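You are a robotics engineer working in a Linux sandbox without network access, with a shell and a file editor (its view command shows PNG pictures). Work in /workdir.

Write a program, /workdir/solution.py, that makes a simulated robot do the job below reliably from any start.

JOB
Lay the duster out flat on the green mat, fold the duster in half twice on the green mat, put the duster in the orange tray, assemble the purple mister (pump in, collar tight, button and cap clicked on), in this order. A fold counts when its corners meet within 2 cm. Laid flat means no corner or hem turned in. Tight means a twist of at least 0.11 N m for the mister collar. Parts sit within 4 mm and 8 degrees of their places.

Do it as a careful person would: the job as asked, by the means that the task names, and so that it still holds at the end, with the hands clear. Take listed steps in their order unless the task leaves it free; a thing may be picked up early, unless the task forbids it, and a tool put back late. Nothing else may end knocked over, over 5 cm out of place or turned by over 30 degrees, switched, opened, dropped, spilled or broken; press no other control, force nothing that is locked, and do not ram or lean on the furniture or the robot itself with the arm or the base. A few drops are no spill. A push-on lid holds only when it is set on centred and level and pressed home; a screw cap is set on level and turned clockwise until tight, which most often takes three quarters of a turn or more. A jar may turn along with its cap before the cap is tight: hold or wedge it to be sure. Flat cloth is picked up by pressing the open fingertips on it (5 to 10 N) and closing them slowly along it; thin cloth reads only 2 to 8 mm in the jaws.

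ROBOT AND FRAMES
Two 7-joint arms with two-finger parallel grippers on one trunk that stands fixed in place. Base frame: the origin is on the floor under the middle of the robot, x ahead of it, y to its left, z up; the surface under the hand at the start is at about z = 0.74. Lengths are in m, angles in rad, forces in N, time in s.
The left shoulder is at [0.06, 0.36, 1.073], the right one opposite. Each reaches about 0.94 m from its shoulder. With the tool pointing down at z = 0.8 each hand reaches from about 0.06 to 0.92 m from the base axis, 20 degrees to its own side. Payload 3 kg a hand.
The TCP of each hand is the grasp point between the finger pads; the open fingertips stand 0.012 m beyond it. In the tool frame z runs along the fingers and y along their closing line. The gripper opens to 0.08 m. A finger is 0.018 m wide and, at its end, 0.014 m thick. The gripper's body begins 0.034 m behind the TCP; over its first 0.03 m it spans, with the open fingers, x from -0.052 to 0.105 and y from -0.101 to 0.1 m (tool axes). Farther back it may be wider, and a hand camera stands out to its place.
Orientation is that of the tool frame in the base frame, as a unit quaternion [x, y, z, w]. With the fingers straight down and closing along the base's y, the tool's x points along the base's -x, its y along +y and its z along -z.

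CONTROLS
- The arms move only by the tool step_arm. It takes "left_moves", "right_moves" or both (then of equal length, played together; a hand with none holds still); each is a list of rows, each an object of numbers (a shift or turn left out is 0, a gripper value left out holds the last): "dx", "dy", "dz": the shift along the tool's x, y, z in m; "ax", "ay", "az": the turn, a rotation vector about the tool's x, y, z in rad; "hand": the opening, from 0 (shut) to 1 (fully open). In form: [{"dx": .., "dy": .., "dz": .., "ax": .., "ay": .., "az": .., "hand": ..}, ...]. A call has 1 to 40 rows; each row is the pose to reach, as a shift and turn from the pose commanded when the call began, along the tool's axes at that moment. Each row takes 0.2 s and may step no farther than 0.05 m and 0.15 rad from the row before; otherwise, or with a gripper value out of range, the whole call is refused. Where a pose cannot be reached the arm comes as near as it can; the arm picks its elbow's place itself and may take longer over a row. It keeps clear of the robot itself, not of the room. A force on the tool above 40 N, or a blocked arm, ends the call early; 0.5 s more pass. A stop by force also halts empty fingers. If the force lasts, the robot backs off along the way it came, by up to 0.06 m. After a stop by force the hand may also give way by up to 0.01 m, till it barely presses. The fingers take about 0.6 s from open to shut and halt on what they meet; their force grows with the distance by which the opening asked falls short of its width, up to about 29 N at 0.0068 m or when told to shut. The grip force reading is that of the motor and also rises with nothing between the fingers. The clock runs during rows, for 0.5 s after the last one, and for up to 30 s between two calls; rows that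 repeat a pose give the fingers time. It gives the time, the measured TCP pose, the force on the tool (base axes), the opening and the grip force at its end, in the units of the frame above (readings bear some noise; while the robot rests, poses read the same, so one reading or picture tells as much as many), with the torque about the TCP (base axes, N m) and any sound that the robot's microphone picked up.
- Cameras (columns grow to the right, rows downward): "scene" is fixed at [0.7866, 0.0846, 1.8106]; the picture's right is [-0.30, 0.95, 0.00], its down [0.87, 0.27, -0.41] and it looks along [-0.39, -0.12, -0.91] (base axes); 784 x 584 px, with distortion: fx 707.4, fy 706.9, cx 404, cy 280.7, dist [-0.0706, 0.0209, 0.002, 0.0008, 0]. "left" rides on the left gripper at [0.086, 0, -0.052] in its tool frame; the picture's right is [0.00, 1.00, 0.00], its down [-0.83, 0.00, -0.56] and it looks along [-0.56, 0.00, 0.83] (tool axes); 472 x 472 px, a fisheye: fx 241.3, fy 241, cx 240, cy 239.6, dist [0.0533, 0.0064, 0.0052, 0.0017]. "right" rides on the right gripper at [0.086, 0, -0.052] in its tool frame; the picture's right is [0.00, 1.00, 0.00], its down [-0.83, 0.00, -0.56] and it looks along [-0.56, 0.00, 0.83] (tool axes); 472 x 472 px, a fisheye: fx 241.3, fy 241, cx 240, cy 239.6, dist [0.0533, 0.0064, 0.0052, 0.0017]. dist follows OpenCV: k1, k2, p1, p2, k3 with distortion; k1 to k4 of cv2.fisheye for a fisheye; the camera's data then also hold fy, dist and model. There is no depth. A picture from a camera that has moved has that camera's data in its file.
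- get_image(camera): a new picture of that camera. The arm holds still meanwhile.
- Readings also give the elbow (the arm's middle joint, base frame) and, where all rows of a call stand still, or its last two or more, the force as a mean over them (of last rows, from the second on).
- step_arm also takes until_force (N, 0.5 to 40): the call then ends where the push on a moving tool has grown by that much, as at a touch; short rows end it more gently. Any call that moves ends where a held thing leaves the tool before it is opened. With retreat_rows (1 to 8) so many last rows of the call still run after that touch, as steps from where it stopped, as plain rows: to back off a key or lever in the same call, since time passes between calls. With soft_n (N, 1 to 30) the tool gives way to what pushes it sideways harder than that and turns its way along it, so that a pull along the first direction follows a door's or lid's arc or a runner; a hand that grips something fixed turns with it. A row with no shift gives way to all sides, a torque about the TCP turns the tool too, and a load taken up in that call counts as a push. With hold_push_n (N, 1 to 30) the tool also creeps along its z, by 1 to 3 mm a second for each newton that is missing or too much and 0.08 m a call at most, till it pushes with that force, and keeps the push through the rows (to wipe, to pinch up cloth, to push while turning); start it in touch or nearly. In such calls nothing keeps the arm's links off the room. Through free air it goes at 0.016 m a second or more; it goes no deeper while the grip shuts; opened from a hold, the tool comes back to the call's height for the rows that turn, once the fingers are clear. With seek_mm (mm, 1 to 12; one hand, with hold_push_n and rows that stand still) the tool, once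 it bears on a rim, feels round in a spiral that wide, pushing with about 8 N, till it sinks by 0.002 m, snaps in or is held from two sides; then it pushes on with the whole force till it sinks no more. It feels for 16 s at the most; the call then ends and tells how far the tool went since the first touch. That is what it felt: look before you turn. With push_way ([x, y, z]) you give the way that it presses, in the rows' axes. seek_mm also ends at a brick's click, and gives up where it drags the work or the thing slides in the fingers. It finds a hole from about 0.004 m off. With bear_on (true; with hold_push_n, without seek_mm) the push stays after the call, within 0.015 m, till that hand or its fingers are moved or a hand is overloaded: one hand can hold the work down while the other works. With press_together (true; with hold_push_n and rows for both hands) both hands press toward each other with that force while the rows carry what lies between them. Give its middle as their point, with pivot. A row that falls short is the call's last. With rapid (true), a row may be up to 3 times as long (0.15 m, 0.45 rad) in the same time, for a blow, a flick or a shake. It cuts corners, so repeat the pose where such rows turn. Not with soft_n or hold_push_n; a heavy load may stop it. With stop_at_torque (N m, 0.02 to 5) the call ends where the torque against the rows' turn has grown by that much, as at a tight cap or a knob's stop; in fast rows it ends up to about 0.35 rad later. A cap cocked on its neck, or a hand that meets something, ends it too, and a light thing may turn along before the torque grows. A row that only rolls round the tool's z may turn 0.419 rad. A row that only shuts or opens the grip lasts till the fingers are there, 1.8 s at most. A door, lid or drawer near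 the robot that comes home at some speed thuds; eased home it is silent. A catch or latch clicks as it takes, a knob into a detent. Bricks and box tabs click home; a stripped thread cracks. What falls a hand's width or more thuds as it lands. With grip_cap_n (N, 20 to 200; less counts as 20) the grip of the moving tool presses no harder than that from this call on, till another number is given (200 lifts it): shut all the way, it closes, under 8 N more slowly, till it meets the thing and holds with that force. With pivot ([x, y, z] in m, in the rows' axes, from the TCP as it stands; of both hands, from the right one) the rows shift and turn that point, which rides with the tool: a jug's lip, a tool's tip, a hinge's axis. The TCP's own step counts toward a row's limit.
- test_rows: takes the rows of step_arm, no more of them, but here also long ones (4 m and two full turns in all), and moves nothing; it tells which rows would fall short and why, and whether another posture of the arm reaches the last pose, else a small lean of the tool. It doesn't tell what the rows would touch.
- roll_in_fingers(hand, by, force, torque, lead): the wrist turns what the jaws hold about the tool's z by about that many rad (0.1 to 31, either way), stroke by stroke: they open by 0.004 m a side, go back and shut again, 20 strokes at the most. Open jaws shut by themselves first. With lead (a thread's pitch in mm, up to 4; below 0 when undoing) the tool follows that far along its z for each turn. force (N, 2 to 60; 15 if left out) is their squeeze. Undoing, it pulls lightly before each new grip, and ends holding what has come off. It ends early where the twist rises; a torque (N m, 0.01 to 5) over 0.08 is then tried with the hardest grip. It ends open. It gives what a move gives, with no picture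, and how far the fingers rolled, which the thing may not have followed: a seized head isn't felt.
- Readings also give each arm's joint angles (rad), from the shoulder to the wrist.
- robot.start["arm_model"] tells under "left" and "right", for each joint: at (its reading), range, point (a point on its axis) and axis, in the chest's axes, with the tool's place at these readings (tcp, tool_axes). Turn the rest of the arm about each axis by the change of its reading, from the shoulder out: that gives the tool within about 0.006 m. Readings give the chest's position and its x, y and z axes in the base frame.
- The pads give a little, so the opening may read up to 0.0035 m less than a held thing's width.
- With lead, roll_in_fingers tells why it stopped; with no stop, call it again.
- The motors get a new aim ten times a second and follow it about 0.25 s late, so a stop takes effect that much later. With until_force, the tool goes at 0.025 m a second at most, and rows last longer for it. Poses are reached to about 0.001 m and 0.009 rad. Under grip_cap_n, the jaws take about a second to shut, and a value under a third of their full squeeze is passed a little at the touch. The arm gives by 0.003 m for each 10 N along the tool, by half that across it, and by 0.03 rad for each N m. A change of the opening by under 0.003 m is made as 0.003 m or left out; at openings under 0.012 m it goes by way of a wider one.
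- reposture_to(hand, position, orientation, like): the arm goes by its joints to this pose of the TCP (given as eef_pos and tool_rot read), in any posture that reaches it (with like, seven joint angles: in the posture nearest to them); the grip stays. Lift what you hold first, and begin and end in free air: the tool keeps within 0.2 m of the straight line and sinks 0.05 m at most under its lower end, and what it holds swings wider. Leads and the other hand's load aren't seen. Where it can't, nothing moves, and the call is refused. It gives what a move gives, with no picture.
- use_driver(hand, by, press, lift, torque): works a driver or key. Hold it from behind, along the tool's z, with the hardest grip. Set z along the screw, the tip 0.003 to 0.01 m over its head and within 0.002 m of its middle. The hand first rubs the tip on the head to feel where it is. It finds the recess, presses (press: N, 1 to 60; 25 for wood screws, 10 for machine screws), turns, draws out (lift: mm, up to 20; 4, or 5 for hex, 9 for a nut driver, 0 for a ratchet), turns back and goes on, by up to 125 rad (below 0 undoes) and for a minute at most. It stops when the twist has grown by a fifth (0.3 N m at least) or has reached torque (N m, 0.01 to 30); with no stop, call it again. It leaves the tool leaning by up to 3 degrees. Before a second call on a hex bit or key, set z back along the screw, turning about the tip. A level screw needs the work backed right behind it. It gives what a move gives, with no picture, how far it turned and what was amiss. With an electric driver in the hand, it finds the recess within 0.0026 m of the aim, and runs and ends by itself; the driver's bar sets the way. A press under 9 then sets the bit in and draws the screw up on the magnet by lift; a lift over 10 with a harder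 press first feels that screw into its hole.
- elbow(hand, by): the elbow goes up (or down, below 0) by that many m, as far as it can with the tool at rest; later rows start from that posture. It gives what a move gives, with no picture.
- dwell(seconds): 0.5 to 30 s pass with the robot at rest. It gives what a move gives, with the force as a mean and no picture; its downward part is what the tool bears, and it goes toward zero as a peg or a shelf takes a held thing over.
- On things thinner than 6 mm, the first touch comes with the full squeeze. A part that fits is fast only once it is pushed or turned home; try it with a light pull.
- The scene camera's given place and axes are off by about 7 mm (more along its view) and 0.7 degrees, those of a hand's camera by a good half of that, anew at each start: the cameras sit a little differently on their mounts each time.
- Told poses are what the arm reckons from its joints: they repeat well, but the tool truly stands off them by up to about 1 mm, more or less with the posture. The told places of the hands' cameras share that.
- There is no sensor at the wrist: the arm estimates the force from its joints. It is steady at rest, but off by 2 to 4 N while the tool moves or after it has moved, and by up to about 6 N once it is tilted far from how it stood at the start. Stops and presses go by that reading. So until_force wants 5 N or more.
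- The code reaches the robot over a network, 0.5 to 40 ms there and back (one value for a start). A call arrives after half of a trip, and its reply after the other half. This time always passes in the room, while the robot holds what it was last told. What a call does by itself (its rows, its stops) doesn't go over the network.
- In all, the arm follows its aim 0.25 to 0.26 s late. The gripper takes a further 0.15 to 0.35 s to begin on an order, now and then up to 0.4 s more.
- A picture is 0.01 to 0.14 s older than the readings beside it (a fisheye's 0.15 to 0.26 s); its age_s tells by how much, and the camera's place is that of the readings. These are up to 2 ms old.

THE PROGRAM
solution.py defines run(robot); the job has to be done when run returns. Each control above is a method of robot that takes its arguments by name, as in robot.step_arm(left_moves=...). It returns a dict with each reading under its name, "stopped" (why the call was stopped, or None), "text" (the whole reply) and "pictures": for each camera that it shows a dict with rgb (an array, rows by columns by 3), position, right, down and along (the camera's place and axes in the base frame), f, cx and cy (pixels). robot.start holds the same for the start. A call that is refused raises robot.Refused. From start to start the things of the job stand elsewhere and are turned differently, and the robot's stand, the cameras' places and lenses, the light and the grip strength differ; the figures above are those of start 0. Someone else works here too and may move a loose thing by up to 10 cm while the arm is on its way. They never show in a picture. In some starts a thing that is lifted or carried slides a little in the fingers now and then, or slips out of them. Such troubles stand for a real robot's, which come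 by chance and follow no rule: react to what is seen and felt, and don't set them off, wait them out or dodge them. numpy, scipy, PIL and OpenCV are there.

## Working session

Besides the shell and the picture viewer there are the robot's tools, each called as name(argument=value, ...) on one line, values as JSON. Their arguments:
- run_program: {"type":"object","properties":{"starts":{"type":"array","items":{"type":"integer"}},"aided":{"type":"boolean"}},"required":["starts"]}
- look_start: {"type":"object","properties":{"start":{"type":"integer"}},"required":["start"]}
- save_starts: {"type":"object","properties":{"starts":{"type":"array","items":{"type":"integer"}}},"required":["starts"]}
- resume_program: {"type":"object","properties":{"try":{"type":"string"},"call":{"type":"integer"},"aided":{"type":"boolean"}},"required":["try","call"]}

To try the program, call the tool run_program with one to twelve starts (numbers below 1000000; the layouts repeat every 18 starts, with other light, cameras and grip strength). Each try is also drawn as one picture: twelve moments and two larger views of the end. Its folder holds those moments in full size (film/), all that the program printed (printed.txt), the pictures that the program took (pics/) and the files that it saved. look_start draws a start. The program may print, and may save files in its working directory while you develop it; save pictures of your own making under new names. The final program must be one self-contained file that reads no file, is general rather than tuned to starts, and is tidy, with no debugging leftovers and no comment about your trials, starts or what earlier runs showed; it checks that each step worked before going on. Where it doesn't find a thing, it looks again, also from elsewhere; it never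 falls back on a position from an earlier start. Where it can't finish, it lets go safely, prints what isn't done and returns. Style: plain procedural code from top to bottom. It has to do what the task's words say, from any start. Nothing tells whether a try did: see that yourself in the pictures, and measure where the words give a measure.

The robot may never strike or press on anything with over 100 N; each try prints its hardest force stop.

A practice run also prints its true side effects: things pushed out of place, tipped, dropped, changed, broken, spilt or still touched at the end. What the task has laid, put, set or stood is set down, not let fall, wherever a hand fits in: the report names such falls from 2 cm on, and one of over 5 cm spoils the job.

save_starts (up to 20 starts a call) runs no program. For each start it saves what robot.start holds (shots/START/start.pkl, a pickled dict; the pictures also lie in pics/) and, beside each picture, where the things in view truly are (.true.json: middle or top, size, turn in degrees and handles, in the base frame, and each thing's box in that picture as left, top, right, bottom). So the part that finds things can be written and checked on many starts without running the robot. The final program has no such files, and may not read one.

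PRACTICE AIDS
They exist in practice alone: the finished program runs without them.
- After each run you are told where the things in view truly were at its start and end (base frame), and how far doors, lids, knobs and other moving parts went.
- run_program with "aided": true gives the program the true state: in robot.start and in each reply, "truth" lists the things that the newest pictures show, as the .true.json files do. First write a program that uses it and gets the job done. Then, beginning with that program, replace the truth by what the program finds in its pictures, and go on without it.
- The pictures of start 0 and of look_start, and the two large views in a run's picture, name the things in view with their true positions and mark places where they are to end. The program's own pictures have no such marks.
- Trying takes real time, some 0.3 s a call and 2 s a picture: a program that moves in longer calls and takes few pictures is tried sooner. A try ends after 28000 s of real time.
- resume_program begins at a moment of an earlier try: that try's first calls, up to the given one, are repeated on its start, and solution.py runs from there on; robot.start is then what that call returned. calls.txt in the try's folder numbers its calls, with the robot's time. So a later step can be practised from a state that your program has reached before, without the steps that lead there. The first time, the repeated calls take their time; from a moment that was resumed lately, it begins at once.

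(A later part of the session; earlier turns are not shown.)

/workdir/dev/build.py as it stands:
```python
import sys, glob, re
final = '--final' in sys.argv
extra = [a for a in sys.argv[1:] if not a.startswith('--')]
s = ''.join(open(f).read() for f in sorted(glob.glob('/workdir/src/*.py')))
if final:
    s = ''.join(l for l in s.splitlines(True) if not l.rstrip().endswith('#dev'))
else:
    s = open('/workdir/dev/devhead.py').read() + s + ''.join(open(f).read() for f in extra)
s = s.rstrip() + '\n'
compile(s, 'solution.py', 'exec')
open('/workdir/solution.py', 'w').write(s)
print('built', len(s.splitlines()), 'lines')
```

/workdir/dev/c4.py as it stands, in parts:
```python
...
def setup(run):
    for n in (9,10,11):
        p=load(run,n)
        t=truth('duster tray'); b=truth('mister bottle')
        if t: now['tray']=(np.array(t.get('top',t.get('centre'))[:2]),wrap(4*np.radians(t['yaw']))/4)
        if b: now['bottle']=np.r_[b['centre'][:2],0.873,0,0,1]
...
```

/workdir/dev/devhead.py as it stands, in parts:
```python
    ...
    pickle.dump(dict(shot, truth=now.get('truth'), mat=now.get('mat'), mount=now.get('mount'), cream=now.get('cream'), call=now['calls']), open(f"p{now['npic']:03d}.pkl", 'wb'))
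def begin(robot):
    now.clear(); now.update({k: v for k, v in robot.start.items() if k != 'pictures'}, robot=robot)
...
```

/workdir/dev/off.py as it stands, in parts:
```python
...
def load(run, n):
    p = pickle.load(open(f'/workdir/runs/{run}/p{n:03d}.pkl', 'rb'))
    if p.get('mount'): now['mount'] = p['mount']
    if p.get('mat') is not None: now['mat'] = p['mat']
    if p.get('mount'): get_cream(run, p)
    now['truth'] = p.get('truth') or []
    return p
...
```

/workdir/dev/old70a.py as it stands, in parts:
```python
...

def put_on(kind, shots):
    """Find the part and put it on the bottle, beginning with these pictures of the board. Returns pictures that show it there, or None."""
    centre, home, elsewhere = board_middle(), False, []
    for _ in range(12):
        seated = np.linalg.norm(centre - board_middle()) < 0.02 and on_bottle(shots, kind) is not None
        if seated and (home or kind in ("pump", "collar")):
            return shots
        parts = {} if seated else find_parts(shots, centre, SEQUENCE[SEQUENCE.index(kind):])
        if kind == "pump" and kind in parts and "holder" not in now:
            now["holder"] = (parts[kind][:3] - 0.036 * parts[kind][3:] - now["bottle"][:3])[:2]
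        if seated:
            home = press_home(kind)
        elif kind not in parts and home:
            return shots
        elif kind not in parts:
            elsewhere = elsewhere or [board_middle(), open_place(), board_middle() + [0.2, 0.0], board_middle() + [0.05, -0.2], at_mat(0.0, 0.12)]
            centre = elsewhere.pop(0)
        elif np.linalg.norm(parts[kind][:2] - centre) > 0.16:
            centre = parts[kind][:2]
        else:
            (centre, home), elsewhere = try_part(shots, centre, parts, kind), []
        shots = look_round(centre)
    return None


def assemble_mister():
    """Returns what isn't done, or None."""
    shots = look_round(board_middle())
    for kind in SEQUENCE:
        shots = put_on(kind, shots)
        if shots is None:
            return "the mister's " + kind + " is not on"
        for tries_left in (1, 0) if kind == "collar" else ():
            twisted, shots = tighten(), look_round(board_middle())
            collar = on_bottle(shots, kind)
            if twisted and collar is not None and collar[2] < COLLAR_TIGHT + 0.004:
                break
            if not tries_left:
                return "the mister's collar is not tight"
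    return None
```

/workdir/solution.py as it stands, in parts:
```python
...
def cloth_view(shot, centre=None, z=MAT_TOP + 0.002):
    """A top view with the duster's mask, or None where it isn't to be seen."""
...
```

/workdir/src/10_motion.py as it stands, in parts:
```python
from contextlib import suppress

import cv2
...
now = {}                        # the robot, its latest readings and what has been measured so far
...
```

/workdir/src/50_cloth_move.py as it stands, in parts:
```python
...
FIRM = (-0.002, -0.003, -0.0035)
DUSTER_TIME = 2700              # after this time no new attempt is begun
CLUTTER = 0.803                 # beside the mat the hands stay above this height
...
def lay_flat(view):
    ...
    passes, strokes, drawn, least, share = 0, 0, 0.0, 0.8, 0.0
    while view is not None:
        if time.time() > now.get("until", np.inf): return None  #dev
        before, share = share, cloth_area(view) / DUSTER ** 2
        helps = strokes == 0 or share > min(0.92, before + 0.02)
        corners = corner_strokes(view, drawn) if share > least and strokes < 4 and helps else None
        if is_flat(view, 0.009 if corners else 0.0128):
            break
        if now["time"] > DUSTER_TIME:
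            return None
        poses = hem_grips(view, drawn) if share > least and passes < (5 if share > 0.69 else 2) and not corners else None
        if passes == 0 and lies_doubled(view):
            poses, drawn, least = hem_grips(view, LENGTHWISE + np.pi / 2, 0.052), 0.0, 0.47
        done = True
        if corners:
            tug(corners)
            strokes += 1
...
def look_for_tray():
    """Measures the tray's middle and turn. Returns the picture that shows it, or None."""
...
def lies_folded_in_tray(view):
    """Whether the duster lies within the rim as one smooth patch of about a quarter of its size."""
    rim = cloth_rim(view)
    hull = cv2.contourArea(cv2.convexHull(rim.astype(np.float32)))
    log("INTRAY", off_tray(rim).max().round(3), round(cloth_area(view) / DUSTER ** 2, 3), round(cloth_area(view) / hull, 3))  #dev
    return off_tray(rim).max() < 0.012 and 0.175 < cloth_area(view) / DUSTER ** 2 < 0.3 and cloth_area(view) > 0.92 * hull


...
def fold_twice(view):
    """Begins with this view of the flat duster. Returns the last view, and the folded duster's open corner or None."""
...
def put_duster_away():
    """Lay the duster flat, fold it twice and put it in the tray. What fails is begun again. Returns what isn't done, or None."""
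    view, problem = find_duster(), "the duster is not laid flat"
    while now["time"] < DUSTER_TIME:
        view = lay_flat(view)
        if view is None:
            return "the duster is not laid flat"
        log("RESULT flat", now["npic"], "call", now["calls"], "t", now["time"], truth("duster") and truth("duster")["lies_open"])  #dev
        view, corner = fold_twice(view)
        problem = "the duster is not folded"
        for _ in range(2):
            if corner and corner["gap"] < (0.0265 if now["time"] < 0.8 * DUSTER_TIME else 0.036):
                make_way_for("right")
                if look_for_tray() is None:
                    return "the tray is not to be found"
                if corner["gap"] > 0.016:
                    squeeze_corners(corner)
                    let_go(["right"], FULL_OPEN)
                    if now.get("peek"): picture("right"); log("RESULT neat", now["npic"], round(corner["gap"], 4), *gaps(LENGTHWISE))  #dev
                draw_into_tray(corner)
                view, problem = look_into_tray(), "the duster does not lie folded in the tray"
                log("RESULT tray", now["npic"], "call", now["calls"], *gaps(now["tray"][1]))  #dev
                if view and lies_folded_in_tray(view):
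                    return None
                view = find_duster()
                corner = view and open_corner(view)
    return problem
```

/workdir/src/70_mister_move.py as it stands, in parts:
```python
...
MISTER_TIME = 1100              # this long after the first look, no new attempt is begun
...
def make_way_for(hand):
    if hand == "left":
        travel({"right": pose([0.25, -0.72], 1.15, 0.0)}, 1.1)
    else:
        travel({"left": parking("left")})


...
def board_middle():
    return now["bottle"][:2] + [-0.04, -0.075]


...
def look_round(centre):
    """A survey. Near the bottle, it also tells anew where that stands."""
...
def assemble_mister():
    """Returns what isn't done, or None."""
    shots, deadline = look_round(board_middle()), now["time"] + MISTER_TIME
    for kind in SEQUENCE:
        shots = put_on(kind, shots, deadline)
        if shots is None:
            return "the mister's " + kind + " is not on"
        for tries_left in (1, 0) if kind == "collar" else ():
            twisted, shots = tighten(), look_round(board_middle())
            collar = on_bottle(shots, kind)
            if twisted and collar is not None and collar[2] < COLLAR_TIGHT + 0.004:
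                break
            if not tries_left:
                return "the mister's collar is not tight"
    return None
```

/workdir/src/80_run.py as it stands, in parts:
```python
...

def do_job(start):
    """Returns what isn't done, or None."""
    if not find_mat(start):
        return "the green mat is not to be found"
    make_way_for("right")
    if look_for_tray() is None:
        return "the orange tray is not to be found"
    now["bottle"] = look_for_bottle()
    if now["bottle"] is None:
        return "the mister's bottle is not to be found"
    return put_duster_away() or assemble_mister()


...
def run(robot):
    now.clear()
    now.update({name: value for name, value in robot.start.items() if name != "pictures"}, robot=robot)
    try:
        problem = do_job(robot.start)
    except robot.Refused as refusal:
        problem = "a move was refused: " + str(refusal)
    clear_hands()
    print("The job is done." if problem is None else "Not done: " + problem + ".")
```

```bash
cd /workdir && sed -n 1,30p src/70_mister_move.py; sed -n 395,470p src/70_mister_move.py; sed -n '/^def order/,/^def tool/p' src/10_motion.py; grep -n "import" dev/devhead.py
```

```text
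# ---------------------------------------------------------------- assembling the mister

# Each part's width, the stretch of its axis by which it is held, and how low along it the fingers may reach.
HOLD = {"pump": (0.013, -0.005, 0.007, -0.004), "collar": (0.032, -0.0085, 0.008, -0.012),
        "button": (0.016, -0.0075, 0.0075, -0.0115), "cap": (0.029, -0.016, 0.016, -0.016)}
RIM = {"pump": 0.03, "collar": 0.038, "button": 0.0125, "cap": 0.0335}         # so far over its seat a part is still free
TOLERANCE = {"pump": 0.002, "collar": 0.0008, "button": 0.0006, "cap": 0.0012}  # so far aside it still goes on
SEQUENCE = ("pump", "collar", "button", "cap")
PLAY = 0.012                    # how much wider than a part the jaws open
MISTER_TIME = 1100              # this long after the first look, no new attempt is begun
OVER_ALL = 0.935                # nothing on the board reaches this height


def into_hand(q, part):
    return np.r_[(part[:3] - q[:3]) @ axes(q), part[3:] @ axes(q)]


def out_of_hand(q, held):
    return np.r_[q[:3] + axes(q) @ held[:3], axes(q) @ held[3:]]


def upright_pitch(held):
    """The hand's pitch at which what it holds stands upright."""
    return float(np.arctan2(held[3], -held[5]))


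def under(ground, name, points):
    cells = np.clip(np.round((points[..., :2] - ground["origin"]) / ground["cell"]).astype(int), 0, len(ground["floor"]) - 1)
    return ground[name][cells[..., 0], cells[..., 1]]
    return tight


def board_middle():
    return now["bottle"][:2] + [-0.04, -0.075]


def find_parts(shots, centre, kinds):
    """Where these parts are, as far as they are to be seen."""
    parts = {}
    for kind in kinds:
        for name in ("pump head", "pump") if kind == "pump" else (kind,):
            part = None if kind in parts else find_part(shots, name, centre)
            if part is not None and np.linalg.norm((part - now["bottle"])[:2]) > 0.03:
                parts[kind] = part
    return parts


def try_part(shots, centre, parts, kind):
    """One try at putting the part on. Returns where to look next, and whether the part was felt to go home."""
    ground = map_surroundings(shots, centre)
    parts = {name: come_to_rest(shots, ground, name, part) for name, part in parts.items()}
    parts.update({name: seat(name) for name in SEAT if SEQUENCE.index(name) < SEQUENCE.index(kind)})
    hand, held = pick_up(shots, ground, parts, kind)
    if hand is None:
        return centre, False
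    home, held = set_on(hand, kind, held) if ready_to_set(kind, held[:3], held[3:], 0.002) else (False, held)
    if home:
        release(hand, kind, held)
        return board_middle(), True
    if has_something(hand):
        put_on_mat(hand, kind, held)
        return open_place(), False
    lost = tool(hand)[:2]
    release(hand, kind, held)
    return lost, False


def look_round(centre):
    """A survey. Near the bottle, it also tells anew where that stands."""
    make_way_for("right")
    shots = survey(centre)
    bottle = find_part(shots, "bottle", centre) if np.linalg.norm(centre - now["bottle"][:2]) < 0.15 else None
    if bottle is not None:
        now["bottle"] = np.r_[bottle[:2], BOTTLE_TOP, UP]
    return shots


def put_on(kind, shots, deadline):
    """Find the part and put it on the bottle, beginning with these pictures of the board. Returns pictures that show it there, or None."""
    centre, home, elsewhere = board_middle(), False, []
    for _ in range(12):
        seated = np.linalg.norm(centre - board_middle()) < 0.02 and on_bottle(shots, kind) is not None
        if seated and (home or kind in ("pump", "collar")):
            return shots
        if now["time"] > deadline:
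            break
        parts = {} if seated else find_parts(shots, centre, SEQUENCE[SEQUENCE.index(kind):])
        if kind == "pump" and kind in parts and "holder" not in now:
            now["holder"] = (parts[kind][:3] - 0.036 * parts[kind][3:] - now["bottle"][:3])[:2]
        if seated:
            home = press_home(kind)
        elif kind not in parts and home:
            return shots
        elif kind not in parts:
            elsewhere = elsewhere or [board_middle(), open_place(), board_middle() + [0.2, 0.0], board_middle() + [0.05, -0.2], at_mat(0.0, 0.12)]
            centre = elsewhere.pop(0)
        elif np.linalg.norm(parts[kind][:2] - centre) > 0.16:
            centre = parts[kind][:2]
        else:
            (centre, home), elsewhere = try_part(shots, centre, parts, kind), []
        shots = look_round(centre)
    return None


def assemble_mister():
def order(control, **arguments):
    started = time.time()  #dev
    reply = getattr(now["robot"], control)(**arguments)
    now.update({name: value for name, value in reply.items() if name != "pictures"})
    log_call(control, arguments, reply, started)  #dev
    return reply


def opening(hand):
    return now[hand + "_gripper_width"]


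def row_to(start, goal, width=None):
    back = axes(start).T
    change = np.r_[back @ (goal[:3] - start[:3]), Rotation.from_matrix(back @ axes(goal)).as_rotvec()]
    row = dict(zip(("dx", "dy", "dz", "ax", "ay", "az"), map(float, change)))
    if width is not None:
        row["hand"] = float(np.clip(width / FULL_OPEN, 0.0, 1.0))
    return row


def follow(paths, step=0.08, turn=0.3, widths=None, rest=0, **options):
    """Move the hands together through their lists of poses. Returns why they were stopped, or None."""
    widths = widths or {}
    last = {hand: tool(hand) for hand in paths}
    track = []
    for goals in zip(*paths.values()):
        goals = dict(zip(paths, goals))
        count = max(max(np.linalg.norm((goals[h] - last[h])[:3]) / step, np.linalg.norm((goals[h] - last[h])[3:]) / turn)
                    for h in paths)
        count = max(1, int(np.ceil(count - 0.02)))
        track += [{h: last[h] + (goals[h] - last[h]) * (i + 1) / count for h in paths} for i in range(count)]
        last = goals
    track += [last] * rest
    if step > 0.048 or turn > 0.145:
        options["rapid"] = True
    while track:
        start = {hand: tool(hand) for hand in paths}
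        count = 1
        while count < min(40, len(track)) and all(np.linalg.norm((track[count][h] - start[h])[3:]) < 3.0 for h in paths):
            count += 1
        rows = {h + "_moves": [row_to(start[h], goals[h], widths.get(h)) for goals in track[:count]] for h in paths}
        aim, track = track[count - 1], track[count:]
        if order("step_arm", **rows, **options)["stopped"]:
            return now["stopped"]
        if any(np.linalg.norm(gap[:3]) > 0.02 or np.linalg.norm(gap[3:]) > 0.1 for gap in (tool(h) - aim[h] for h in paths)):
            return "out of reach"
    return None


def move(hand, *goals, width=None, **options):
    return follow({hand: list(goals)}, widths={hand: width}, **options)


def creep(hand, *goals, step=0.03, **options):
    return move(hand, *goals, step=step, turn=0.14, **options)


def set_jaws(widths, rows=1, **options):
    moves = {hand + "_moves": [{"hand": float(np.clip(width / FULL_OPEN, 0.0, 1.0))}] * rows for hand, width in widths.items()}
    return order("step_arm", **moves, **options)


def swing(hand, q):
    """Go to a pose through free air, and into a good posture for it."""
    joints = posture(hand, q)
    if joints is not None:
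        with suppress(now["robot"].Refused):
            return order("reposture_to", hand=hand, position=q[:3].tolist(), like=joints.tolist(),
                         orientation=Rotation.from_matrix(axes(q)).as_quat().tolist())["stopped"]
    log("NO POSTURE", hand, q.round(3), joints)  #dev
    return move(hand, unwound(hand, q))


def raised(hand, q, height):
    return leaned_to_reach(hand, np.r_[q[:2], height, q[3:]]) if q[2] < height - 0.005 else q


def travel(goals, height=0.98, widths=None, **options):
    """Up to a safe height, across, and down to the goals."""
    far = {hand: q for hand, q in sorted(goals.items()) if np.abs((unwound(hand, q) - tool(hand)) * [10, 10, 0, 1, 1, 1]).max() > 0.1}
    low = {hand: [raised(hand, tool(hand), height)] for hand in far if tool(hand)[2] < height - 0.005}
    stop = follow(low) if low else None
    if all(tool(hand)[2] > min(0.9, height - 0.01) for hand in low):
        stop = None
    for hand, goal in far.items():
        stop = stop or swing(hand, raised(hand, goal, height))
    return stop or follow({hand: [unwound(hand, goal)] for hand, goal in goals.items()}, widths=widths, **options)


def parking(hand):
    return pose([0.40, SIDE[hand] * 0.42 + now.get("mat", [0.0, 0.1])[1]], 1.08, 0.0)


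1:import time, pickle, os, sys
33:    import glob
```

```bash
cd /workdir && python3 - <<'EOF'
def edit(p,*pairs):
    s=open(p).read()
    for a,b in pairs:
        assert s.count(a)==1,(p,s.count(a),a)
        s=s.replace(a,b)
    open(p,'w').write(s)
edit('src/10_motion.py',('from contextlib import suppress\n','import time\nfrom contextlib import suppress\n'),
 ('''def opening(hand):''','''def time_spent():
    return time.monotonic() - now["began"]


def opening(hand):'''))
edit('src/50_cloth_move.py',('DUSTER_TIME = 2700              # after this time no new attempt is begun','DUSTER_TIME = 9600              # after so many seconds of real time no new attempt is begun'),
 ('if now["time"] > DUSTER_TIME:','if time_spent() > DUSTER_TIME:'),('while now["time"] < DUSTER_TIME:','while time_spent() < DUSTER_TIME:'),
 ('(0.0265 if now["time"] < 0.8 * DUSTER_TIME else 0.036)','(0.0265 if time_spent() < 0.88 * DUSTER_TIME else 0.036)'))
edit('src/70_mister_move.py',('MISTER_TIME = 1100              # this long after the first look, no new attempt is begun','MISTER_TIME = DUSTER_TIME + 1400'),
 ('def put_on(kind, shots, deadline):','def put_on(kind, shots):'),('if now["time"] > deadline:','if time_spent() > MISTER_TIME:'),
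 ('shots, deadline = look_round(board_middle()), now["time"] + MISTER_TIME','shots = look_round(board_middle())'),('put_on(kind, shots, deadline)','put_on(kind, shots)'))
edit('src/80_run.py',('''def do_job(start):''','''def persist(step, recover):
    """Does the step and returns what isn't done, or None. Where a move is refused or a picture can't be read, it begins again."""
    problem = None
    for _ in range(3):
        try:
            return step()
        except (now["robot"].Refused, ValueError, IndexError, cv2.error) as trouble:
            problem = "the job broke off: " + str(trouble)
            print(problem)
            recover()
    return problem


def do_job(start):'''),('return put_duster_away() or assemble_mister()','return persist(put_duster_away, give_up_grips) or persist(assemble_mister, clear_hands)'),
 ('if name != "pictures"}, robot=robot)','if name != "pictures"}, robot=robot, began=time.monotonic())'))
EOF
grep -n "def begin" -A6 dev/devhead.py; sed -i 's/^def begin(robot):/def begin(robot):\n    _begin(robot); now["began"] = time.monotonic()\ndef _begin(robot):/' dev/devhead.py
python3 dev/build.py --final && python3 dev/lint.py; grep -n "log(\|truth\|#dev\|peek\|npic\|pickle\|open(" solution.py | head; grep -n "\brun\b" solution.py; grep -n "#" solution.py | grep -v "# -----" | cut -c1-170; cat dev/mock.py
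```

```text
23:def begin(robot):
24-    now.clear(); now.update({k: v for k, v in robot.start.items() if k != 'pictures'}, robot=robot)
25-def start_number():
26-    return int(os.getcwd().split('start')[-1])
27-def restore(run, n):
28-    p = pickle.load(open(f'/workdir/runs/{run}/p{n:03d}.pkl', 'rb')); now['mat'] = p['mat']; now['mount'] = p['mount']
29-    get_cream(run, p)
built 2048 lines
shadows silhouette ['run']
unused []
twice set()
longest 166 lines 2048
349:    logs = np.log(cv2.GaussianBlur(rgb.astype(np.float32), (0, 0), blur) + 4.0)
432:        good &= (np.abs(np.log(outer[:, 0] / outer[:, 1])) < 0.2) & (np.abs(np.diff(share > 0.5, axis=1)).sum(1) == 1)
1446:            votes += facing * abs(facing) / (sight @ sight) * np.clip(np.log(light.std() / (0.065 if kind == "cap" else 0.14)), -1.0, 1.0)
330:    """The picture laid out on a level: rows run along x and columns along y."""
610:    """The top layer's stripes that run across this way: how evenly they lie where they are worst (1 is quite even),
1352:        run = np.r_[0.0, np.cumsum(np.linalg.norm(np.diff(pixels, axis=0), axis=1))]
1353:        stops = np.linspace(0.0, run[-1], int(np.clip(run[-1] / 2.5, 8, 60)), endpoint=False)
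1354:        edge = np.diff(pixels, axis=0)[np.searchsorted(run, stops, "right") - 1]
1355:        marks = np.stack([np.interp(stops, run, points[:, k]) for k in range(3)], 1)
2040:def run(robot):
13:TIP = 0.012                     # the fingertips stand this far beyond the TCP
21:now = {}                        # the robot, its latest readings and what has been measured so far
25:# A pose is [x, y, z, yaw, lean_x, lean_y]: the tool points down, is turned by yaw about the vertical
26:# (its camera then lies toward yaw + pi) and is leaned by a level rotation vector.
393:# The mat is [x, y, yaw, half its side].
502:STRIPES = 0.0353                # from one red stripe to the next
625:DUSTER = 0.30                   # its side
626:WIDE = 0.056                    # the opening for a pinch that can be smoothed out again
628:LENGTHWISE = -np.pi / 6         # the way along the duster once it is folded
629:FLAP = 0.045                    # so much of a pinched hem hangs below the fingertips
630:TOUCH = MAT_TOP + TIP + 0.002   # the TCP's height with the fingertips on one layer
633:DUSTER_TIME = 9600              # after so many seconds of real time no new attempt is begun
634:CLUTTER = 0.803                 # beside the mat the hands stay above this height
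1019:SCOOP = 0.045                   # so much of an edge is pushed up into the jaws
1295:# A part is [x, y, z, ux, uy, uz]: the middle of its head and the way along its axis, away from its open end.
1296:# Its shape is a list of convex solids, each a list of rings (radius, height over that middle).
1532:# Each part's width, the stretch of its axis by which it is held, and how low along it the fingers may reach.
1535:RIM = {"pump": 0.03, "collar": 0.038, "button": 0.0125, "cap": 0.0335}         # so far over its seat a part is still free
1536:TOLERANCE = {"pump": 0.002, "collar": 0.0008, "button": 0.0006, "cap": 0.0012}  # so far aside it still goes on
1538:PLAY = 0.012                    # how much wider than a part the jaws open
1540:OVER_ALL = 0.935                # nothing on the board reaches this height
src=open('/workdir/dev/c4.py').read().split("old=stroke_pose")[0]
exec(src); exec(open('/workdir/dev/show.py').read())
os.makedirs('/tmp/mock',exist_ok=True); os.chdir('/tmp/mock')
def log(*a):
    if not str(a[0]).startswith('#'): print(str(a)[:200])
class Mock:
    class Refused(Exception): pass
    def __init__(s): s.s={k:v for k,v in st.items() if k!='pictures'}; s.shot=None
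    def out(s,**k): s.s['time']+=1; return dict(s.s,stopped=None,text='',**k)
    def step_arm(s,**a):
        for h in HANDS:
            rows=a.get(h+'_moves')
            if rows:
                assert len(rows)<=40
                V=np.array([[r.get(k,0) for k in ('dx','dy','dz','ax','ay','az')] for r in rows]); D=np.diff(np.r_[np.zeros((1,6)),V],axis=0); f=3 if a.get('rapid') else 1
                assert np.linalg.norm(D[:,:3],axis=1).max()<0.05*f,D
                R=Rotation.from_quat(s.s[h+'_tool_rot']); s.s[h+'_eef_pos']=s.s[h+'_eef_pos']+R.apply(V[-1,:3]); s.s[h+'_tool_rot']=(R*Rotation.from_rotvec(V[-1,3:])).as_quat()
                if 'hand' in rows[-1]: s.s[h+'_gripper_width']=max(0.003,0.08*rows[-1]['hand'])
        return s.out()
    def reposture_to(s,hand,position,orientation,like): s.s[hand+'_eef_pos']=np.array(position); s.s[hand+'_tool_rot']=orientation; return s.out()
    def get_image(s,camera): return s.out(pictures={camera:s.shot})
def keep_picture(shot): now['npic']=now.get('npic',0)+1
now['robot']=Mock(); now['calls']=0; now['npic']=0; now['peek']=1
```

```bash
cd /workdir && sed -i 's/time\.monotonic()/time.time()/' src/*.py dev/devhead.py && python3 - <<'EOF'
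import re
p='src/60_mister_see.py'; s=open(p).read()
i=s.index('        run = np.r_[0.0'); j=s.index('\n',s.index('marks = np.stack([np.interp(stops, run'))
s=s[:i]+re.sub(r'\brun\b','along',s[i:j])+s[j:]
open(p,'w').write(s)
EOF
sed -n '/^def silhouette/,/^def /p' src/60_mister_see.py; python3 dev/build.py --final && python3 dev/lint.py && python3 - <<'EOF'
import symtable,builtins
src=open('/workdir/solution.py').read(); g={}; exec(src,g)
def walk(t):
    for s in t.get_symbols():
        if s.is_global() and s.is_referenced() and s.get_name() not in g and not hasattr(builtins,s.get_name()): print('UNDEFINED',t.get_name(),s.get_name())
    for c in t.get_children(): walk(c)
walk(symtable.symtable(src,'s','exec'))
import re
print(sorted(set(re.findall(r'now(?:\.get\(|\[)"(\w+)"',src))))
EOF
grep -n "#dev" src/[1236]*.py src/40*.py src/70*.py | grep -v "log(\|peek\|check_held\|keep_note" | cut -c1-170; sed -n '/^def persist/,$p' solution.py
```

```text
def silhouette(shot, kind, part):
    """Points of the part that lie on its outline in the picture, and the outline's normals there."""
    hulls = []
    for solid in SHAPE[kind]:
        points = solid_points(solid, part)
        pixels = project(shot, points)
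        corners = cv2.convexHull(pixels.astype(np.float32), returnPoints=False)[:, 0]
        hulls.append((points[np.r_[corners, corners[0]]], pixels[np.r_[corners, corners[0]]]))
    found = []
    for points, pixels in hulls:
        along = np.r_[0.0, np.cumsum(np.linalg.norm(np.diff(pixels, axis=0), axis=1))]
        stops = np.linspace(0.0, along[-1], int(np.clip(along[-1] / 2.5, 8, 60)), endpoint=False)
        edge = np.diff(pixels, axis=0)[np.searchsorted(along, stops, "right") - 1]
        marks = np.stack([np.interp(stops, along, points[:, k]) for k in range(3)], 1)
        rows = np.c_[marks, edge[:, ::-1] * [1, -1] / (np.linalg.norm(edge, axis=1, keepdims=True) + 1e-9)]
        found += [row for row, pixel in zip(rows, project(shot, marks).tolist())
                  if all(other is pixels or cv2.pointPolygonTest(other.astype(np.float32), pixel, True) < -1.0 for _, other in hulls)]
    found = np.reshape(found, (-1, 5))
    return found[:, :3], found[:, 3:]


def edges_near(shot, kind, part, reach, by_colour=True):
built 2048 lines
unused ['run']
twice set()
longest 166 lines 2048
UNDEFINED top x
UNDEFINED top share
UNDEFINED top z
['arm_model', 'began', 'bottle', 'cream', 'hangings', 'holder', 'mat', 'mount', 'right_torque', 'robot', 'stopped', 'text', 'tray']
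src/10_motion.py:141:    started = time.time()  #dev
src/10_motion.py:144:    log_call(control, arguments, reply, started)  #dev
src/20_camera.py:9:    keep_picture(shot)  #dev
src/70_mister_move.py:164:                note = ("PLAN", kind, hand, q.round(3), "fit", round(best[0], 2), "clear", round(float(clear[np.argmax(fitness)]), 4), "held", i
src/70_mister_move.py:268:    if "stage" in now: return now["stage"]  #dev
def persist(step, recover):
    """Does the step and returns what isn't done, or None. Where a move is refused or a picture can't be read, it begins again."""
    problem = None
    for _ in range(3):
        try:
            return step()
        except (now["robot"].Refused, ValueError, IndexError, cv2.error) as trouble:
            problem = "the job broke off: " + str(trouble)
            print(problem)
            recover()
    return problem


def do_job(start):
    """Returns what isn't done, or None."""
    if not find_mat(start):
        return "the green mat is not to be found"
    make_way_for("right")
    if look_for_tray() is None:
        return "the orange tray is not to be found"
    now["bottle"] = look_for_bottle()
    if now["bottle"] is None:
        return "the mister's bottle is not to be found"
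    return persist(put_duster_away, give_up_grips) or persist(assemble_mister, clear_hands)


def clear_hands():
    """Set down whatever is still held, and park both arms."""
    for hand in HANDS:
        if now[hand + "_finger_force"] > 8 and has_something(hand):
            creep(hand, np.r_[tool(hand)[:2], TOUCH + 0.005, tool(hand)[3:]], until_force=6)
            let_go([hand], min(FULL_OPEN, opening(hand) + 0.02))
    for hand in HANDS:
        travel({hand: parking(hand)})


def run(robot):
    now.clear()
    now.update({name: value for name, value in robot.start.items() if name != "pictures"}, robot=robot, began=time.time())
    try:
        problem = do_job(robot.start)
    except robot.Refused as refusal:
        problem = "a move was refused: " + str(refusal)
    clear_hands()
    print("The job is done." if problem is None else "Not done: " + problem + ".")
```

```bash
cd /workdir && python3 - <<'EOF'
def edit(p,*pairs):
    s=open(p).read()
    for a,b in pairs:
        assert s.count(a)==1,(p,s.count(a),a)
        s=s.replace(a,b)
    open(p,'w').write(s)
edit('src/10_motion.py',('''def opening(hand):''','''def report(news):
    print(f"{now['time']:.0f} s: {news}.")


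def opening(hand):'''))
edit('src/50_cloth_move.py',('''        view, corner = fold_twice(view)
''','''        report("the duster lies flat")
        view, corner = fold_twice(view)
'''),('''                make_way_for("right")
                if look_for_tray() is None:
                    return "the tray''','''                report("the duster is folded twice")
                make_way_for("right")
                if look_for_tray() is None:
                    return "the tray'''),('''                if view and lies_folded_in_tray(view):
''','''                if view and lies_folded_in_tray(view):
                    report("the duster lies in the tray")
'''))
edit('src/70_mister_move.py',('''                return "the mister's collar is not tight"
''','''                return "the mister's collar is not tight"
        report("the mister's " + kind + " is on")
'''))
edit('src/80_run.py',('            print(problem)\n','            report(problem)\n'))
EOF
python3 dev/build.py --final && python3 dev/lint.py && cp solution.py dev/final1.py && sed -n '/^def put_duster_away/,/^# ---/p;/^def assemble_mister/,/^# ---/p;/^def draw_into_tray/,/^def lies_folded/p' solution.py && cat > /tmp/t4.py <<'EOF'
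exec(open('/workdir/dev/mock.py').read())
now['began']=time.time()
setup('095_start78'); now['robot'].shot=load('095_start78',26)
flat=cloth_view(load('095_start78',26)); views=[cloth_view(load('095_start79',103)) ]
final={}; exec(open('/workdir/solution.py').read(),final); final['now'].update(now)
seq=[cloth_view(load('095_start79',n)) for n in (81,84,95)]; load('095_start79',81); final['now'].update(mat=now['mat'],mount=now['mount'],cream=now['cream'])
final['now']['robot'].shot=load('095_start79',103)
it=iter(seq); final['find_duster']=lambda: next(it)
print(final['persist'](final['put_duster_away'],final['give_up_grips'])); final['clear_hands'](); print('ok')
EOF
python3 /tmp/t4.py 2>&1 | tail
```

```text
built 2056 lines
unused ['run']
twice set()
longest 166 lines 2056
def draw_into_tray(corner):
    """Hung from one hand, the folded duster would collapse. So it is drawn by its four corners low over the tray's rim and on to
    the tray's far corner. There the fingertips pat them down."""
    middle, turn = now["tray"]
    if not squeeze_corners(corner):
        return let_go(["right"], FULL_OPEN)
    q = tool("right")
    steps = [over_tray(q[:2] + 0.004 * heading(corner["way"]), TOUCH + 0.012, q[3])]
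    for x, y, z, way in ((-0.018, 0.143, 0.794, -1.5), (-0.018, 0.087, 0.793, -1.55), (-0.018, 0.067, 0.766, -1.55), (-0.014, -0.02, 0.764, -1.5),
                         (0.012, -0.055, 0.764, -1.15), (0.06, -0.063, 0.765, -0.85), (0.06, -0.063, 0.761, -0.85)):
        steps.append(over_tray(middle + x * heading(turn) + y * heading(turn + np.pi / 2), z, turn + way + np.pi))
    if creep("right", *steps, step=0.02) and off_tray(tool("right")) > -0.02:
        return give_up_grips()
    let_go(["right"], 0.03)
    set_jaws({"right": 0.0})
    for up in (0.013, 0.006):
        q = over_tray(steps[-1][:2] + 0.004 * heading(turn - 0.85), TRAY_FLOOR + TIP + up, steps[-1][3])
        creep("right", shifted(q, [0, 0, 0.025]))
        creep("right", q, step=0.01, rest=2)
    lift(["right"])


def lies_folded_in_tray(view):
def put_duster_away():
    """Lay the duster flat, fold it twice and put it in the tray. What fails is begun again. Returns what isn't done, or None."""
    view, problem = find_duster(), "the duster is not laid flat"
    while time_spent() < DUSTER_TIME:
        view = lay_flat(view)
        if view is None:
            return "the duster is not laid flat"
        report("the duster lies flat")
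        view, corner = fold_twice(view)
        problem = "the duster is not folded"
        for _ in range(2):
            if corner and corner["gap"] < (0.0265 if time_spent() < 0.88 * DUSTER_TIME else 0.036):
                report("the duster is folded twice")
                make_way_for("right")
                if look_for_tray() is None:
                    return "the tray is not to be found"
                if corner["gap"] > 0.016:
                    squeeze_corners(corner)
                    let_go(["right"], FULL_OPEN)
                draw_into_tray(corner)
                view, problem = look_into_tray(), "the duster does not lie folded in the tray"
                if view and lies_folded_in_tray(view):
                    report("the duster lies in the tray")
                    return None
                view = find_duster()
                corner = view and open_corner(view)
    return problem

# ---------------------------------------------------------------- seeing the mister
def assemble_mister():
    """Returns what isn't done, or None."""
    shots = look_round(board_middle())
    for kind in SEQUENCE:
        shots = put_on(kind, shots)
        if shots is None:
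            return "the mister's " + kind + " is not on"
        for tries_left in (1, 0) if kind == "collar" else ():
            twisted, shots = tighten(), look_round(board_middle())
            collar = on_bottle(shots, kind)
            if twisted and collar is not None and collar[2] < COLLAR_TIGHT + 0.004:
                break
            if not tries_left:
                return "the mister's collar is not tight"
        report("the mister's " + kind + " is on")
    return None
# ---------------------------------------------------------------- the job
  File "/tmp/t4.py", line 9, in <module>
    print(final['persist'](final['put_duster_away'],final['give_up_grips'])); final['clear_hands'](); print('ok')
          ~~~~~~~~~~~~~~~~^^^^^^^^^^^^^^^^^^^^^^^^^^^^^^^^^^^^^^^^^^^^^^^^^
  File "<string>", line 2017, in persist
  File "<string>", line 1277, in put_duster_away
  File "<string>", line 1017, in lay_flat
  File "/tmp/t4.py", line 8, in <lambda>
    it=iter(seq); final['find_duster']=lambda: next(it)
                                               ~~~~^^^^
StopIteration
```

```bash
cd /workdir && sed -i "s/^it=iter(seq);/final['lay_flat']=lambda v: v; it=iter(seq);/" /tmp/t4.py && python3 /tmp/t4.py 2>&1 | tail; cmp solution.py dev/final1.py; df -h /workdir | tail -1
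```

```text
0 s: the duster lies flat.
31 s: the duster is folded twice.
67 s: the duster lies in the tray.
None
ok
/dev/vda        252G  9.2G   72G  12% /
```

run_program(starts=[100,101,102,103,104,105,106,107,108,109,110,111])

```text
start 100: the program ran to its end; ended at 1073 s after 727 calls; force stops 5, the hardest at 40 N; side effects: none; picture: runs/101_start100/film.png
truly, at the start (base frame, m): duster middle [0.635, 0.169, 0.762], its own corners [[0.618, 0.105, 0.744], [0.552, 0.165, 0.764], [0.706, 0.226, 0.744], [0.696, 0.092, 0.744]], 24% lying open; green mat top [0.625, 0.168, 0.743], turned 90.0 degrees; duster tray top [0.742, -0.175, 0.744], turned -91.0 degrees; mister pump middle [0.559, -0.235, 0.817], turned -90.0 degrees; mister collar middle [0.459, -0.232, 0.76], turned 168.0 degrees; spray button middle [0.49, -0.187, 0.756], turned 165.0 degrees; mister cap middle [0.458, -0.07, 0.762], turned -25.0 degrees; mister bottle middle [0.54, -0.088, 0.81], turned -90.0 degrees; salt pot middle [0.555, -0.325, 0.767], turned 90.0 degrees; mister board middle [0.525, -0.15, 0.786], turned -90.0 degrees; turmeric pot middle [0.475, -0.325, 0.767], turned 90.0 degrees; coriander pot middle [0.635, -0.325, 0.767], turned 90.0 degrees; pepper pot middle [0.555, -0.407, 0.767], turned 90.0 degrees; cumin pot middle [0.715, -0.325, 0.767], turned 90.0 degrees; cardamom pot middle [0.475, -0.407, 0.767], turned 90.0 degrees; chilli pot middle [0.635, -0.407, 0.767], turned 90.0 degrees
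truly, at the end (base frame, m): duster middle [0.759, -0.178, 0.751], its own corners [[0.799, -0.262, 0.747], [0.803, -0.262, 0.746], [0.802, -0.265, 0.748], [0.807, -0.26, 0.76]], 24% lying open; green mat top [0.625, 0.168, 0.743], turned 90.0 degrees; duster tray top [0.742, -0.175, 0.744], turned -91.0 degrees; mister pump middle [0.514, -0.105, 0.833], turned -107.0 degrees; mister collar middle [0.51, -0.11, 0.875], turned 107.0 degrees; spray button middle [0.467, -0.192, 0.756], turned 163.0 degrees; mister cap middle [0.447, -0.082, 0.763], turned -44.0 degrees; turmeric pot middle [0.475, -0.325, 0.767], turned 90.0 degrees; mister bottle middle [0.516, -0.102, 0.814], turned -130.0 degrees; brown carton back bottom flap middle [0.496, 0.62, 0.751], turned to 0.0 degrees (shut 90.0, open 0.0); brown carton right bottom flap middle [0.5, 0.59, 0.744], turned to -0.0 degrees (shut 90.0, open 0.0); salt pot middle [0.555, -0.325, 0.767], turned 90.0 degrees; cardamom pot middle [0.475, -0.407, 0.767], turned 90.0 degrees; mister board middle [0.503, -0.157, 0.786], turned -92.0 degrees; brown carton back wall middle [0.585, 0.62, 0.751], turned to 178.0 degrees (shut 90.0, open 0.0); pepper pot middle [0.555, -0.407, 0.767], turned 90.0 degrees
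truly, parts that move: brown carton back bottom flap turns from 90 (shut) to 0 (open) degrees: 0 at the start, 0 to 0 on the way, 0 at the end; brown carton right bottom flap turns from 90 (shut) to 0 (open) degrees: -0 at the start, -0 to -0 on the way, -0 at the end; brown carton back wall turns from 90 (shut) to 0 (open) degrees: 178 at the start, 178 to 178 on the way, 178 at the end; brown carton right wall turns from 90 (shut) to 0 (open) degrees: 2 at the start, 2 to 2 on the way, 2 at the end; brown carton front bottom flap turns from 90 (shut) to 0 (open) degrees: 0 at the start, 0 to 0 on the way, 0 at the end; brown carton left bottom flap turns from 90 (shut) to 0 (open) degrees: 0 at the start, 0 to 0 on the way, 0 at the end; brown carton back top flap turns from 90 (shut) to 0 (open) degrees: 0 at the start, 0 to 0 on the way, 0 at the end
327 s: the duster lies flat.
417 s: the duster is folded twice.
458 s: the duster lies in the tray.
796 s: the mister's pump is on.
Not done: the mister's collar is not tight.

start 101: the program ran to its end; ended at 833 s after 591 calls; force stops 1, the hardest at 40 N; side effects: none; picture: runs/101_start101/film.png
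truly, at the start (base frame, m): duster middle [0.647, 0.026, 0.759], its own corners [[0.61, -0.032, 0.744], [0.566, 0.022, 0.771], [0.719, 0.072, 0.744], [0.733, -0.04, 0.748]], 26% lying open; green mat top [0.625, 0.068, 0.743], turned 90.0 degrees; duster tray top [0.736, -0.254, 0.744], turned -91.0 degrees; mister pump middle [0.559, -0.335, 0.817], turned -90.0 degrees; mister collar middle [0.589, -0.248, 0.76], turned 13.0 degrees; spray button middle [0.418, -0.172, 0.748], turned -174.0 degrees; mister cap middle [0.508, -0.373, 0.757], turned -98.0 degrees; mister bottle middle [0.54, -0.188, 0.81], turned -90.0 degrees; turmeric pot middle [0.475, -0.425, 0.767], turned 90.0 degrees; mister board middle [0.525, -0.25, 0.786], turned -90.0 degrees; salt pot middle [0.555, -0.425, 0.767], turned 90.0 degrees; coriander pot middle [0.635, -0.425, 0.767], turned 90.0 degrees; cardamom pot middle [0.475, -0.507, 0.767], turned 90.0 degrees; pepper pot middle [0.555, -0.507, 0.767], turned 90.0 degrees; chilli pot middle [0.635, -0.507, 0.767], turned 90.0 degrees; cumin pot middle [0.715, -0.425, 0.767], turned 90.0 degrees
truly, at the end (base frame, m): duster middle [0.752, -0.253, 0.755], its own corners [[0.799, -0.331, 0.745], [0.808, -0.325, 0.748], [0.817, -0.329, 0.751], [0.802, -0.313, 0.768]], 22% lying open; green mat top [0.625, 0.068, 0.743], turned 90.0 degrees; duster tray top [0.736, -0.254, 0.744], turned -91.0 degrees; mister pump middle [0.54, -0.187, 0.83], turned -79.0 degrees; mister collar middle [0.54, -0.187, 0.872], turned 22.0 degrees; spray button middle [0.54, -0.187, 0.899], turned 178.0 degrees; mister cap middle [0.54, -0.187, 0.896], turned -87.0 degrees; turmeric pot middle [0.475, -0.425, 0.767], turned 90.0 degrees; brown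 carton back bottom flap middle [0.496, 0.52, 0.751], turned to 0.0 degrees (shut 90.0, open 0.0); brown carton right bottom flap middle [0.5, 0.49, 0.744], turned to -0.0 degrees (shut 90.0, open 0.0); mister bottle middle [0.54, -0.187, 0.81], turned -67.0 degrees; salt pot middle [0.555, -0.425, 0.767], turned 90.0 degrees; cardamom pot middle [0.475, -0.507, 0.767], turned 90.0 degrees; mister board middle [0.525, -0.249, 0.786], turned -90.0 degrees; brown carton back wall middle [0.585, 0.52, 0.751], turned to 178.0 degrees (shut 90.0, open 0.0); pepper pot middle [0.555, -0.507, 0.767], turned 90.0 degrees
truly, parts that move: brown carton back bottom flap turns from 90 (shut) to 0 (open) degrees: 0 at the start, 0 to 0 on the way, 0 at the end; brown carton right bottom flap turns from 90 (shut) to 0 (open) degrees: -0 at the start, -0 to -0 on the way, -0 at the end; brown carton back wall turns from 90 (shut) to 0 (open) degrees: 178 at the start, 178 to 178 on the way, 178 at the end; brown carton right wall turns from 90 (shut) to 0 (open) degrees: 2 at the start, 2 to 2 on the way, 2 at the end; brown carton front bottom flap turns from 90 (shut) to 0 (open) degrees: 0 at the start, 0 to 0 on the way, 0 at the end; brown carton left bottom flap turns from 90 (shut) to 0 (open) degrees: 0 at the start, 0 to 0 on the way, 0 at the end; brown carton back top flap turns from 90 (shut) to 0 (open) degrees: 0 at the start, 0 to 0 on the way, 0 at the end
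244 s: the duster lies flat.
322 s: the duster is folded twice.
372 s: the duster lies in the tray.
465 s: the mister's pump is on.
605 s: the mister's collar is on.
698 s: the mister's button is on.
826 s: the mister's cap is on.
The job is done.

start 102: the program ran to its end; ended at 1601 s after 1013 calls; force stops 11, the hardest at 40 N; side effects: none; picture: runs/101_start102/film.png
truly, at the start (base frame, m): duster middle [0.616, 0.136, 0.764], its own corners [[0.568, 0.105, 0.744], [0.542, 0.168, 0.765], [0.715, 0.168, 0.744], [0.653, 0.084, 0.744]], 23% lying open; green mat top [0.575, 0.168, 0.743], turned 90.0 degrees; duster tray top [0.755, -0.164, 0.744], turned -93.0 degrees; mister pump middle [0.509, -0.235, 0.817], turned -90.0 degrees; mister collar middle [0.373, -0.257, 0.752], turned 34.0 degrees; spray button middle [0.427, -0.267, 0.748], turned 55.0 degrees; mister cap middle [0.516, -0.164, 0.762], turned 81.0 degrees; coriander pot middle [0.585, -0.325, 0.767], turned 90.0 degrees; cumin pot middle [0.665, -0.325, 0.767], turned 90.0 degrees; salt pot middle [0.505, -0.325, 0.767], turned 90.0 degrees; spice spoon middle [0.736, -0.33, 0.779], turned -90.0 degrees; mister bottle middle [0.49, -0.088, 0.81], turned -90.0 degrees; chilli pot middle [0.585, -0.407, 0.767], turned 90.0 degrees; pepper pot middle [0.505, -0.407, 0.767], turned 90.0 degrees; spice spoon middle [0.736, -0.4, 0.779], turned -90.0 degrees; turmeric pot middle [0.425, -0.325, 0.767], turned 90.0 degrees
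truly, at the end (base frame, m): duster middle [0.754, -0.163, 0.757], its own corners [[0.812, -0.23, 0.745], [0.802, -0.255, 0.75], [0.819, -0.247, 0.748], [0.807, -0.233, 0.747]], 21% lying open; green mat top [0.575, 0.168, 0.743], turned 90.0 degrees; duster tray top [0.755, -0.164, 0.744], turned -93.0 degrees; mister pump middle [0.49, -0.087, 0.83], turned 62.0 degrees; mister collar middle [0.49, -0.087, 0.872], turned 174.0 degrees; spray button middle [0.49, -0.087, 0.899], turned 62.0 degrees; mister cap middle [0.49, -0.087, 0.896], turned -116.0 degrees; turmeric pot middle [0.425, -0.325, 0.767], turned 90.0 degrees; brown carton back bottom flap middle [0.446, 0.62, 0.751], turned to 0.0 degrees (shut 90.0, open 0.0); mister bottle middle [0.49, -0.087, 0.81], turned 63.0 degrees; salt pot middle [0.505, -0.325, 0.767], turned 90.0 degrees; brown carton right bottom flap middle [0.45, 0.59, 0.744], turned to -0.0 degrees (shut 90.0, open 0.0); cardamom pot middle [0.425, -0.407, 0.767], turned 90.0 degrees; mister board middle [0.475, -0.149, 0.786], turned -90.0 degrees; brown carton back wall middle [0.535, 0.62, 0.751], turned to 178.0 degrees (shut 90.0, open 0.0); brown carton right wall middle [0.535, 0.59, 0.744], turned to 2.0 degrees (shut 90.0, open 0.0)
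truly, parts that move: brown carton back bottom flap turns from 90 (shut) to 0 (open) degrees: 0 at the start, 0 to 0 on the way, 0 at the end; brown carton right bottom flap turns from 90 (shut) to 0 (open) degrees: -0 at the start, -0 to -0 on the way, -0 at the end; brown carton back wall turns from 90 (shut) to 0 (open) degrees: 178 at the start, 178 to 178 on the way, 178 at the end; brown carton right wall turns from 90 (shut) to 0 (open) degrees: 2 at the start, 2 to 2 on the way, 2 at the end; brown carton front bottom flap turns from 90 (shut) to 0 (open) degrees: 0 at the start, 0 to 0 on the way, 0 at the end; brown carton left bottom flap turns from 90 (shut) to 0 (open) degrees: 0 at the start, 0 to 0 on the way, 0 at the end; brown carton back top flap turns from 90 (shut) to 0 (open) degrees: 0 at the start, 0 to 0 on the way, 0 at the end
1027 s: the duster lies flat.
1119 s: the duster is folded twice.
1170 s: the duster lies in the tray.
1257 s: the mister's pump is on.
1412 s: the mister's collar is on.
1474 s: the mister's button is on.
1594 s: the mister's cap is on.
The job is done.

start 103: the program ran to its end; ended at 993 s after 676 calls; force stops 3, the hardest at 40 N; side effects: none; picture: runs/101_start103/film.png
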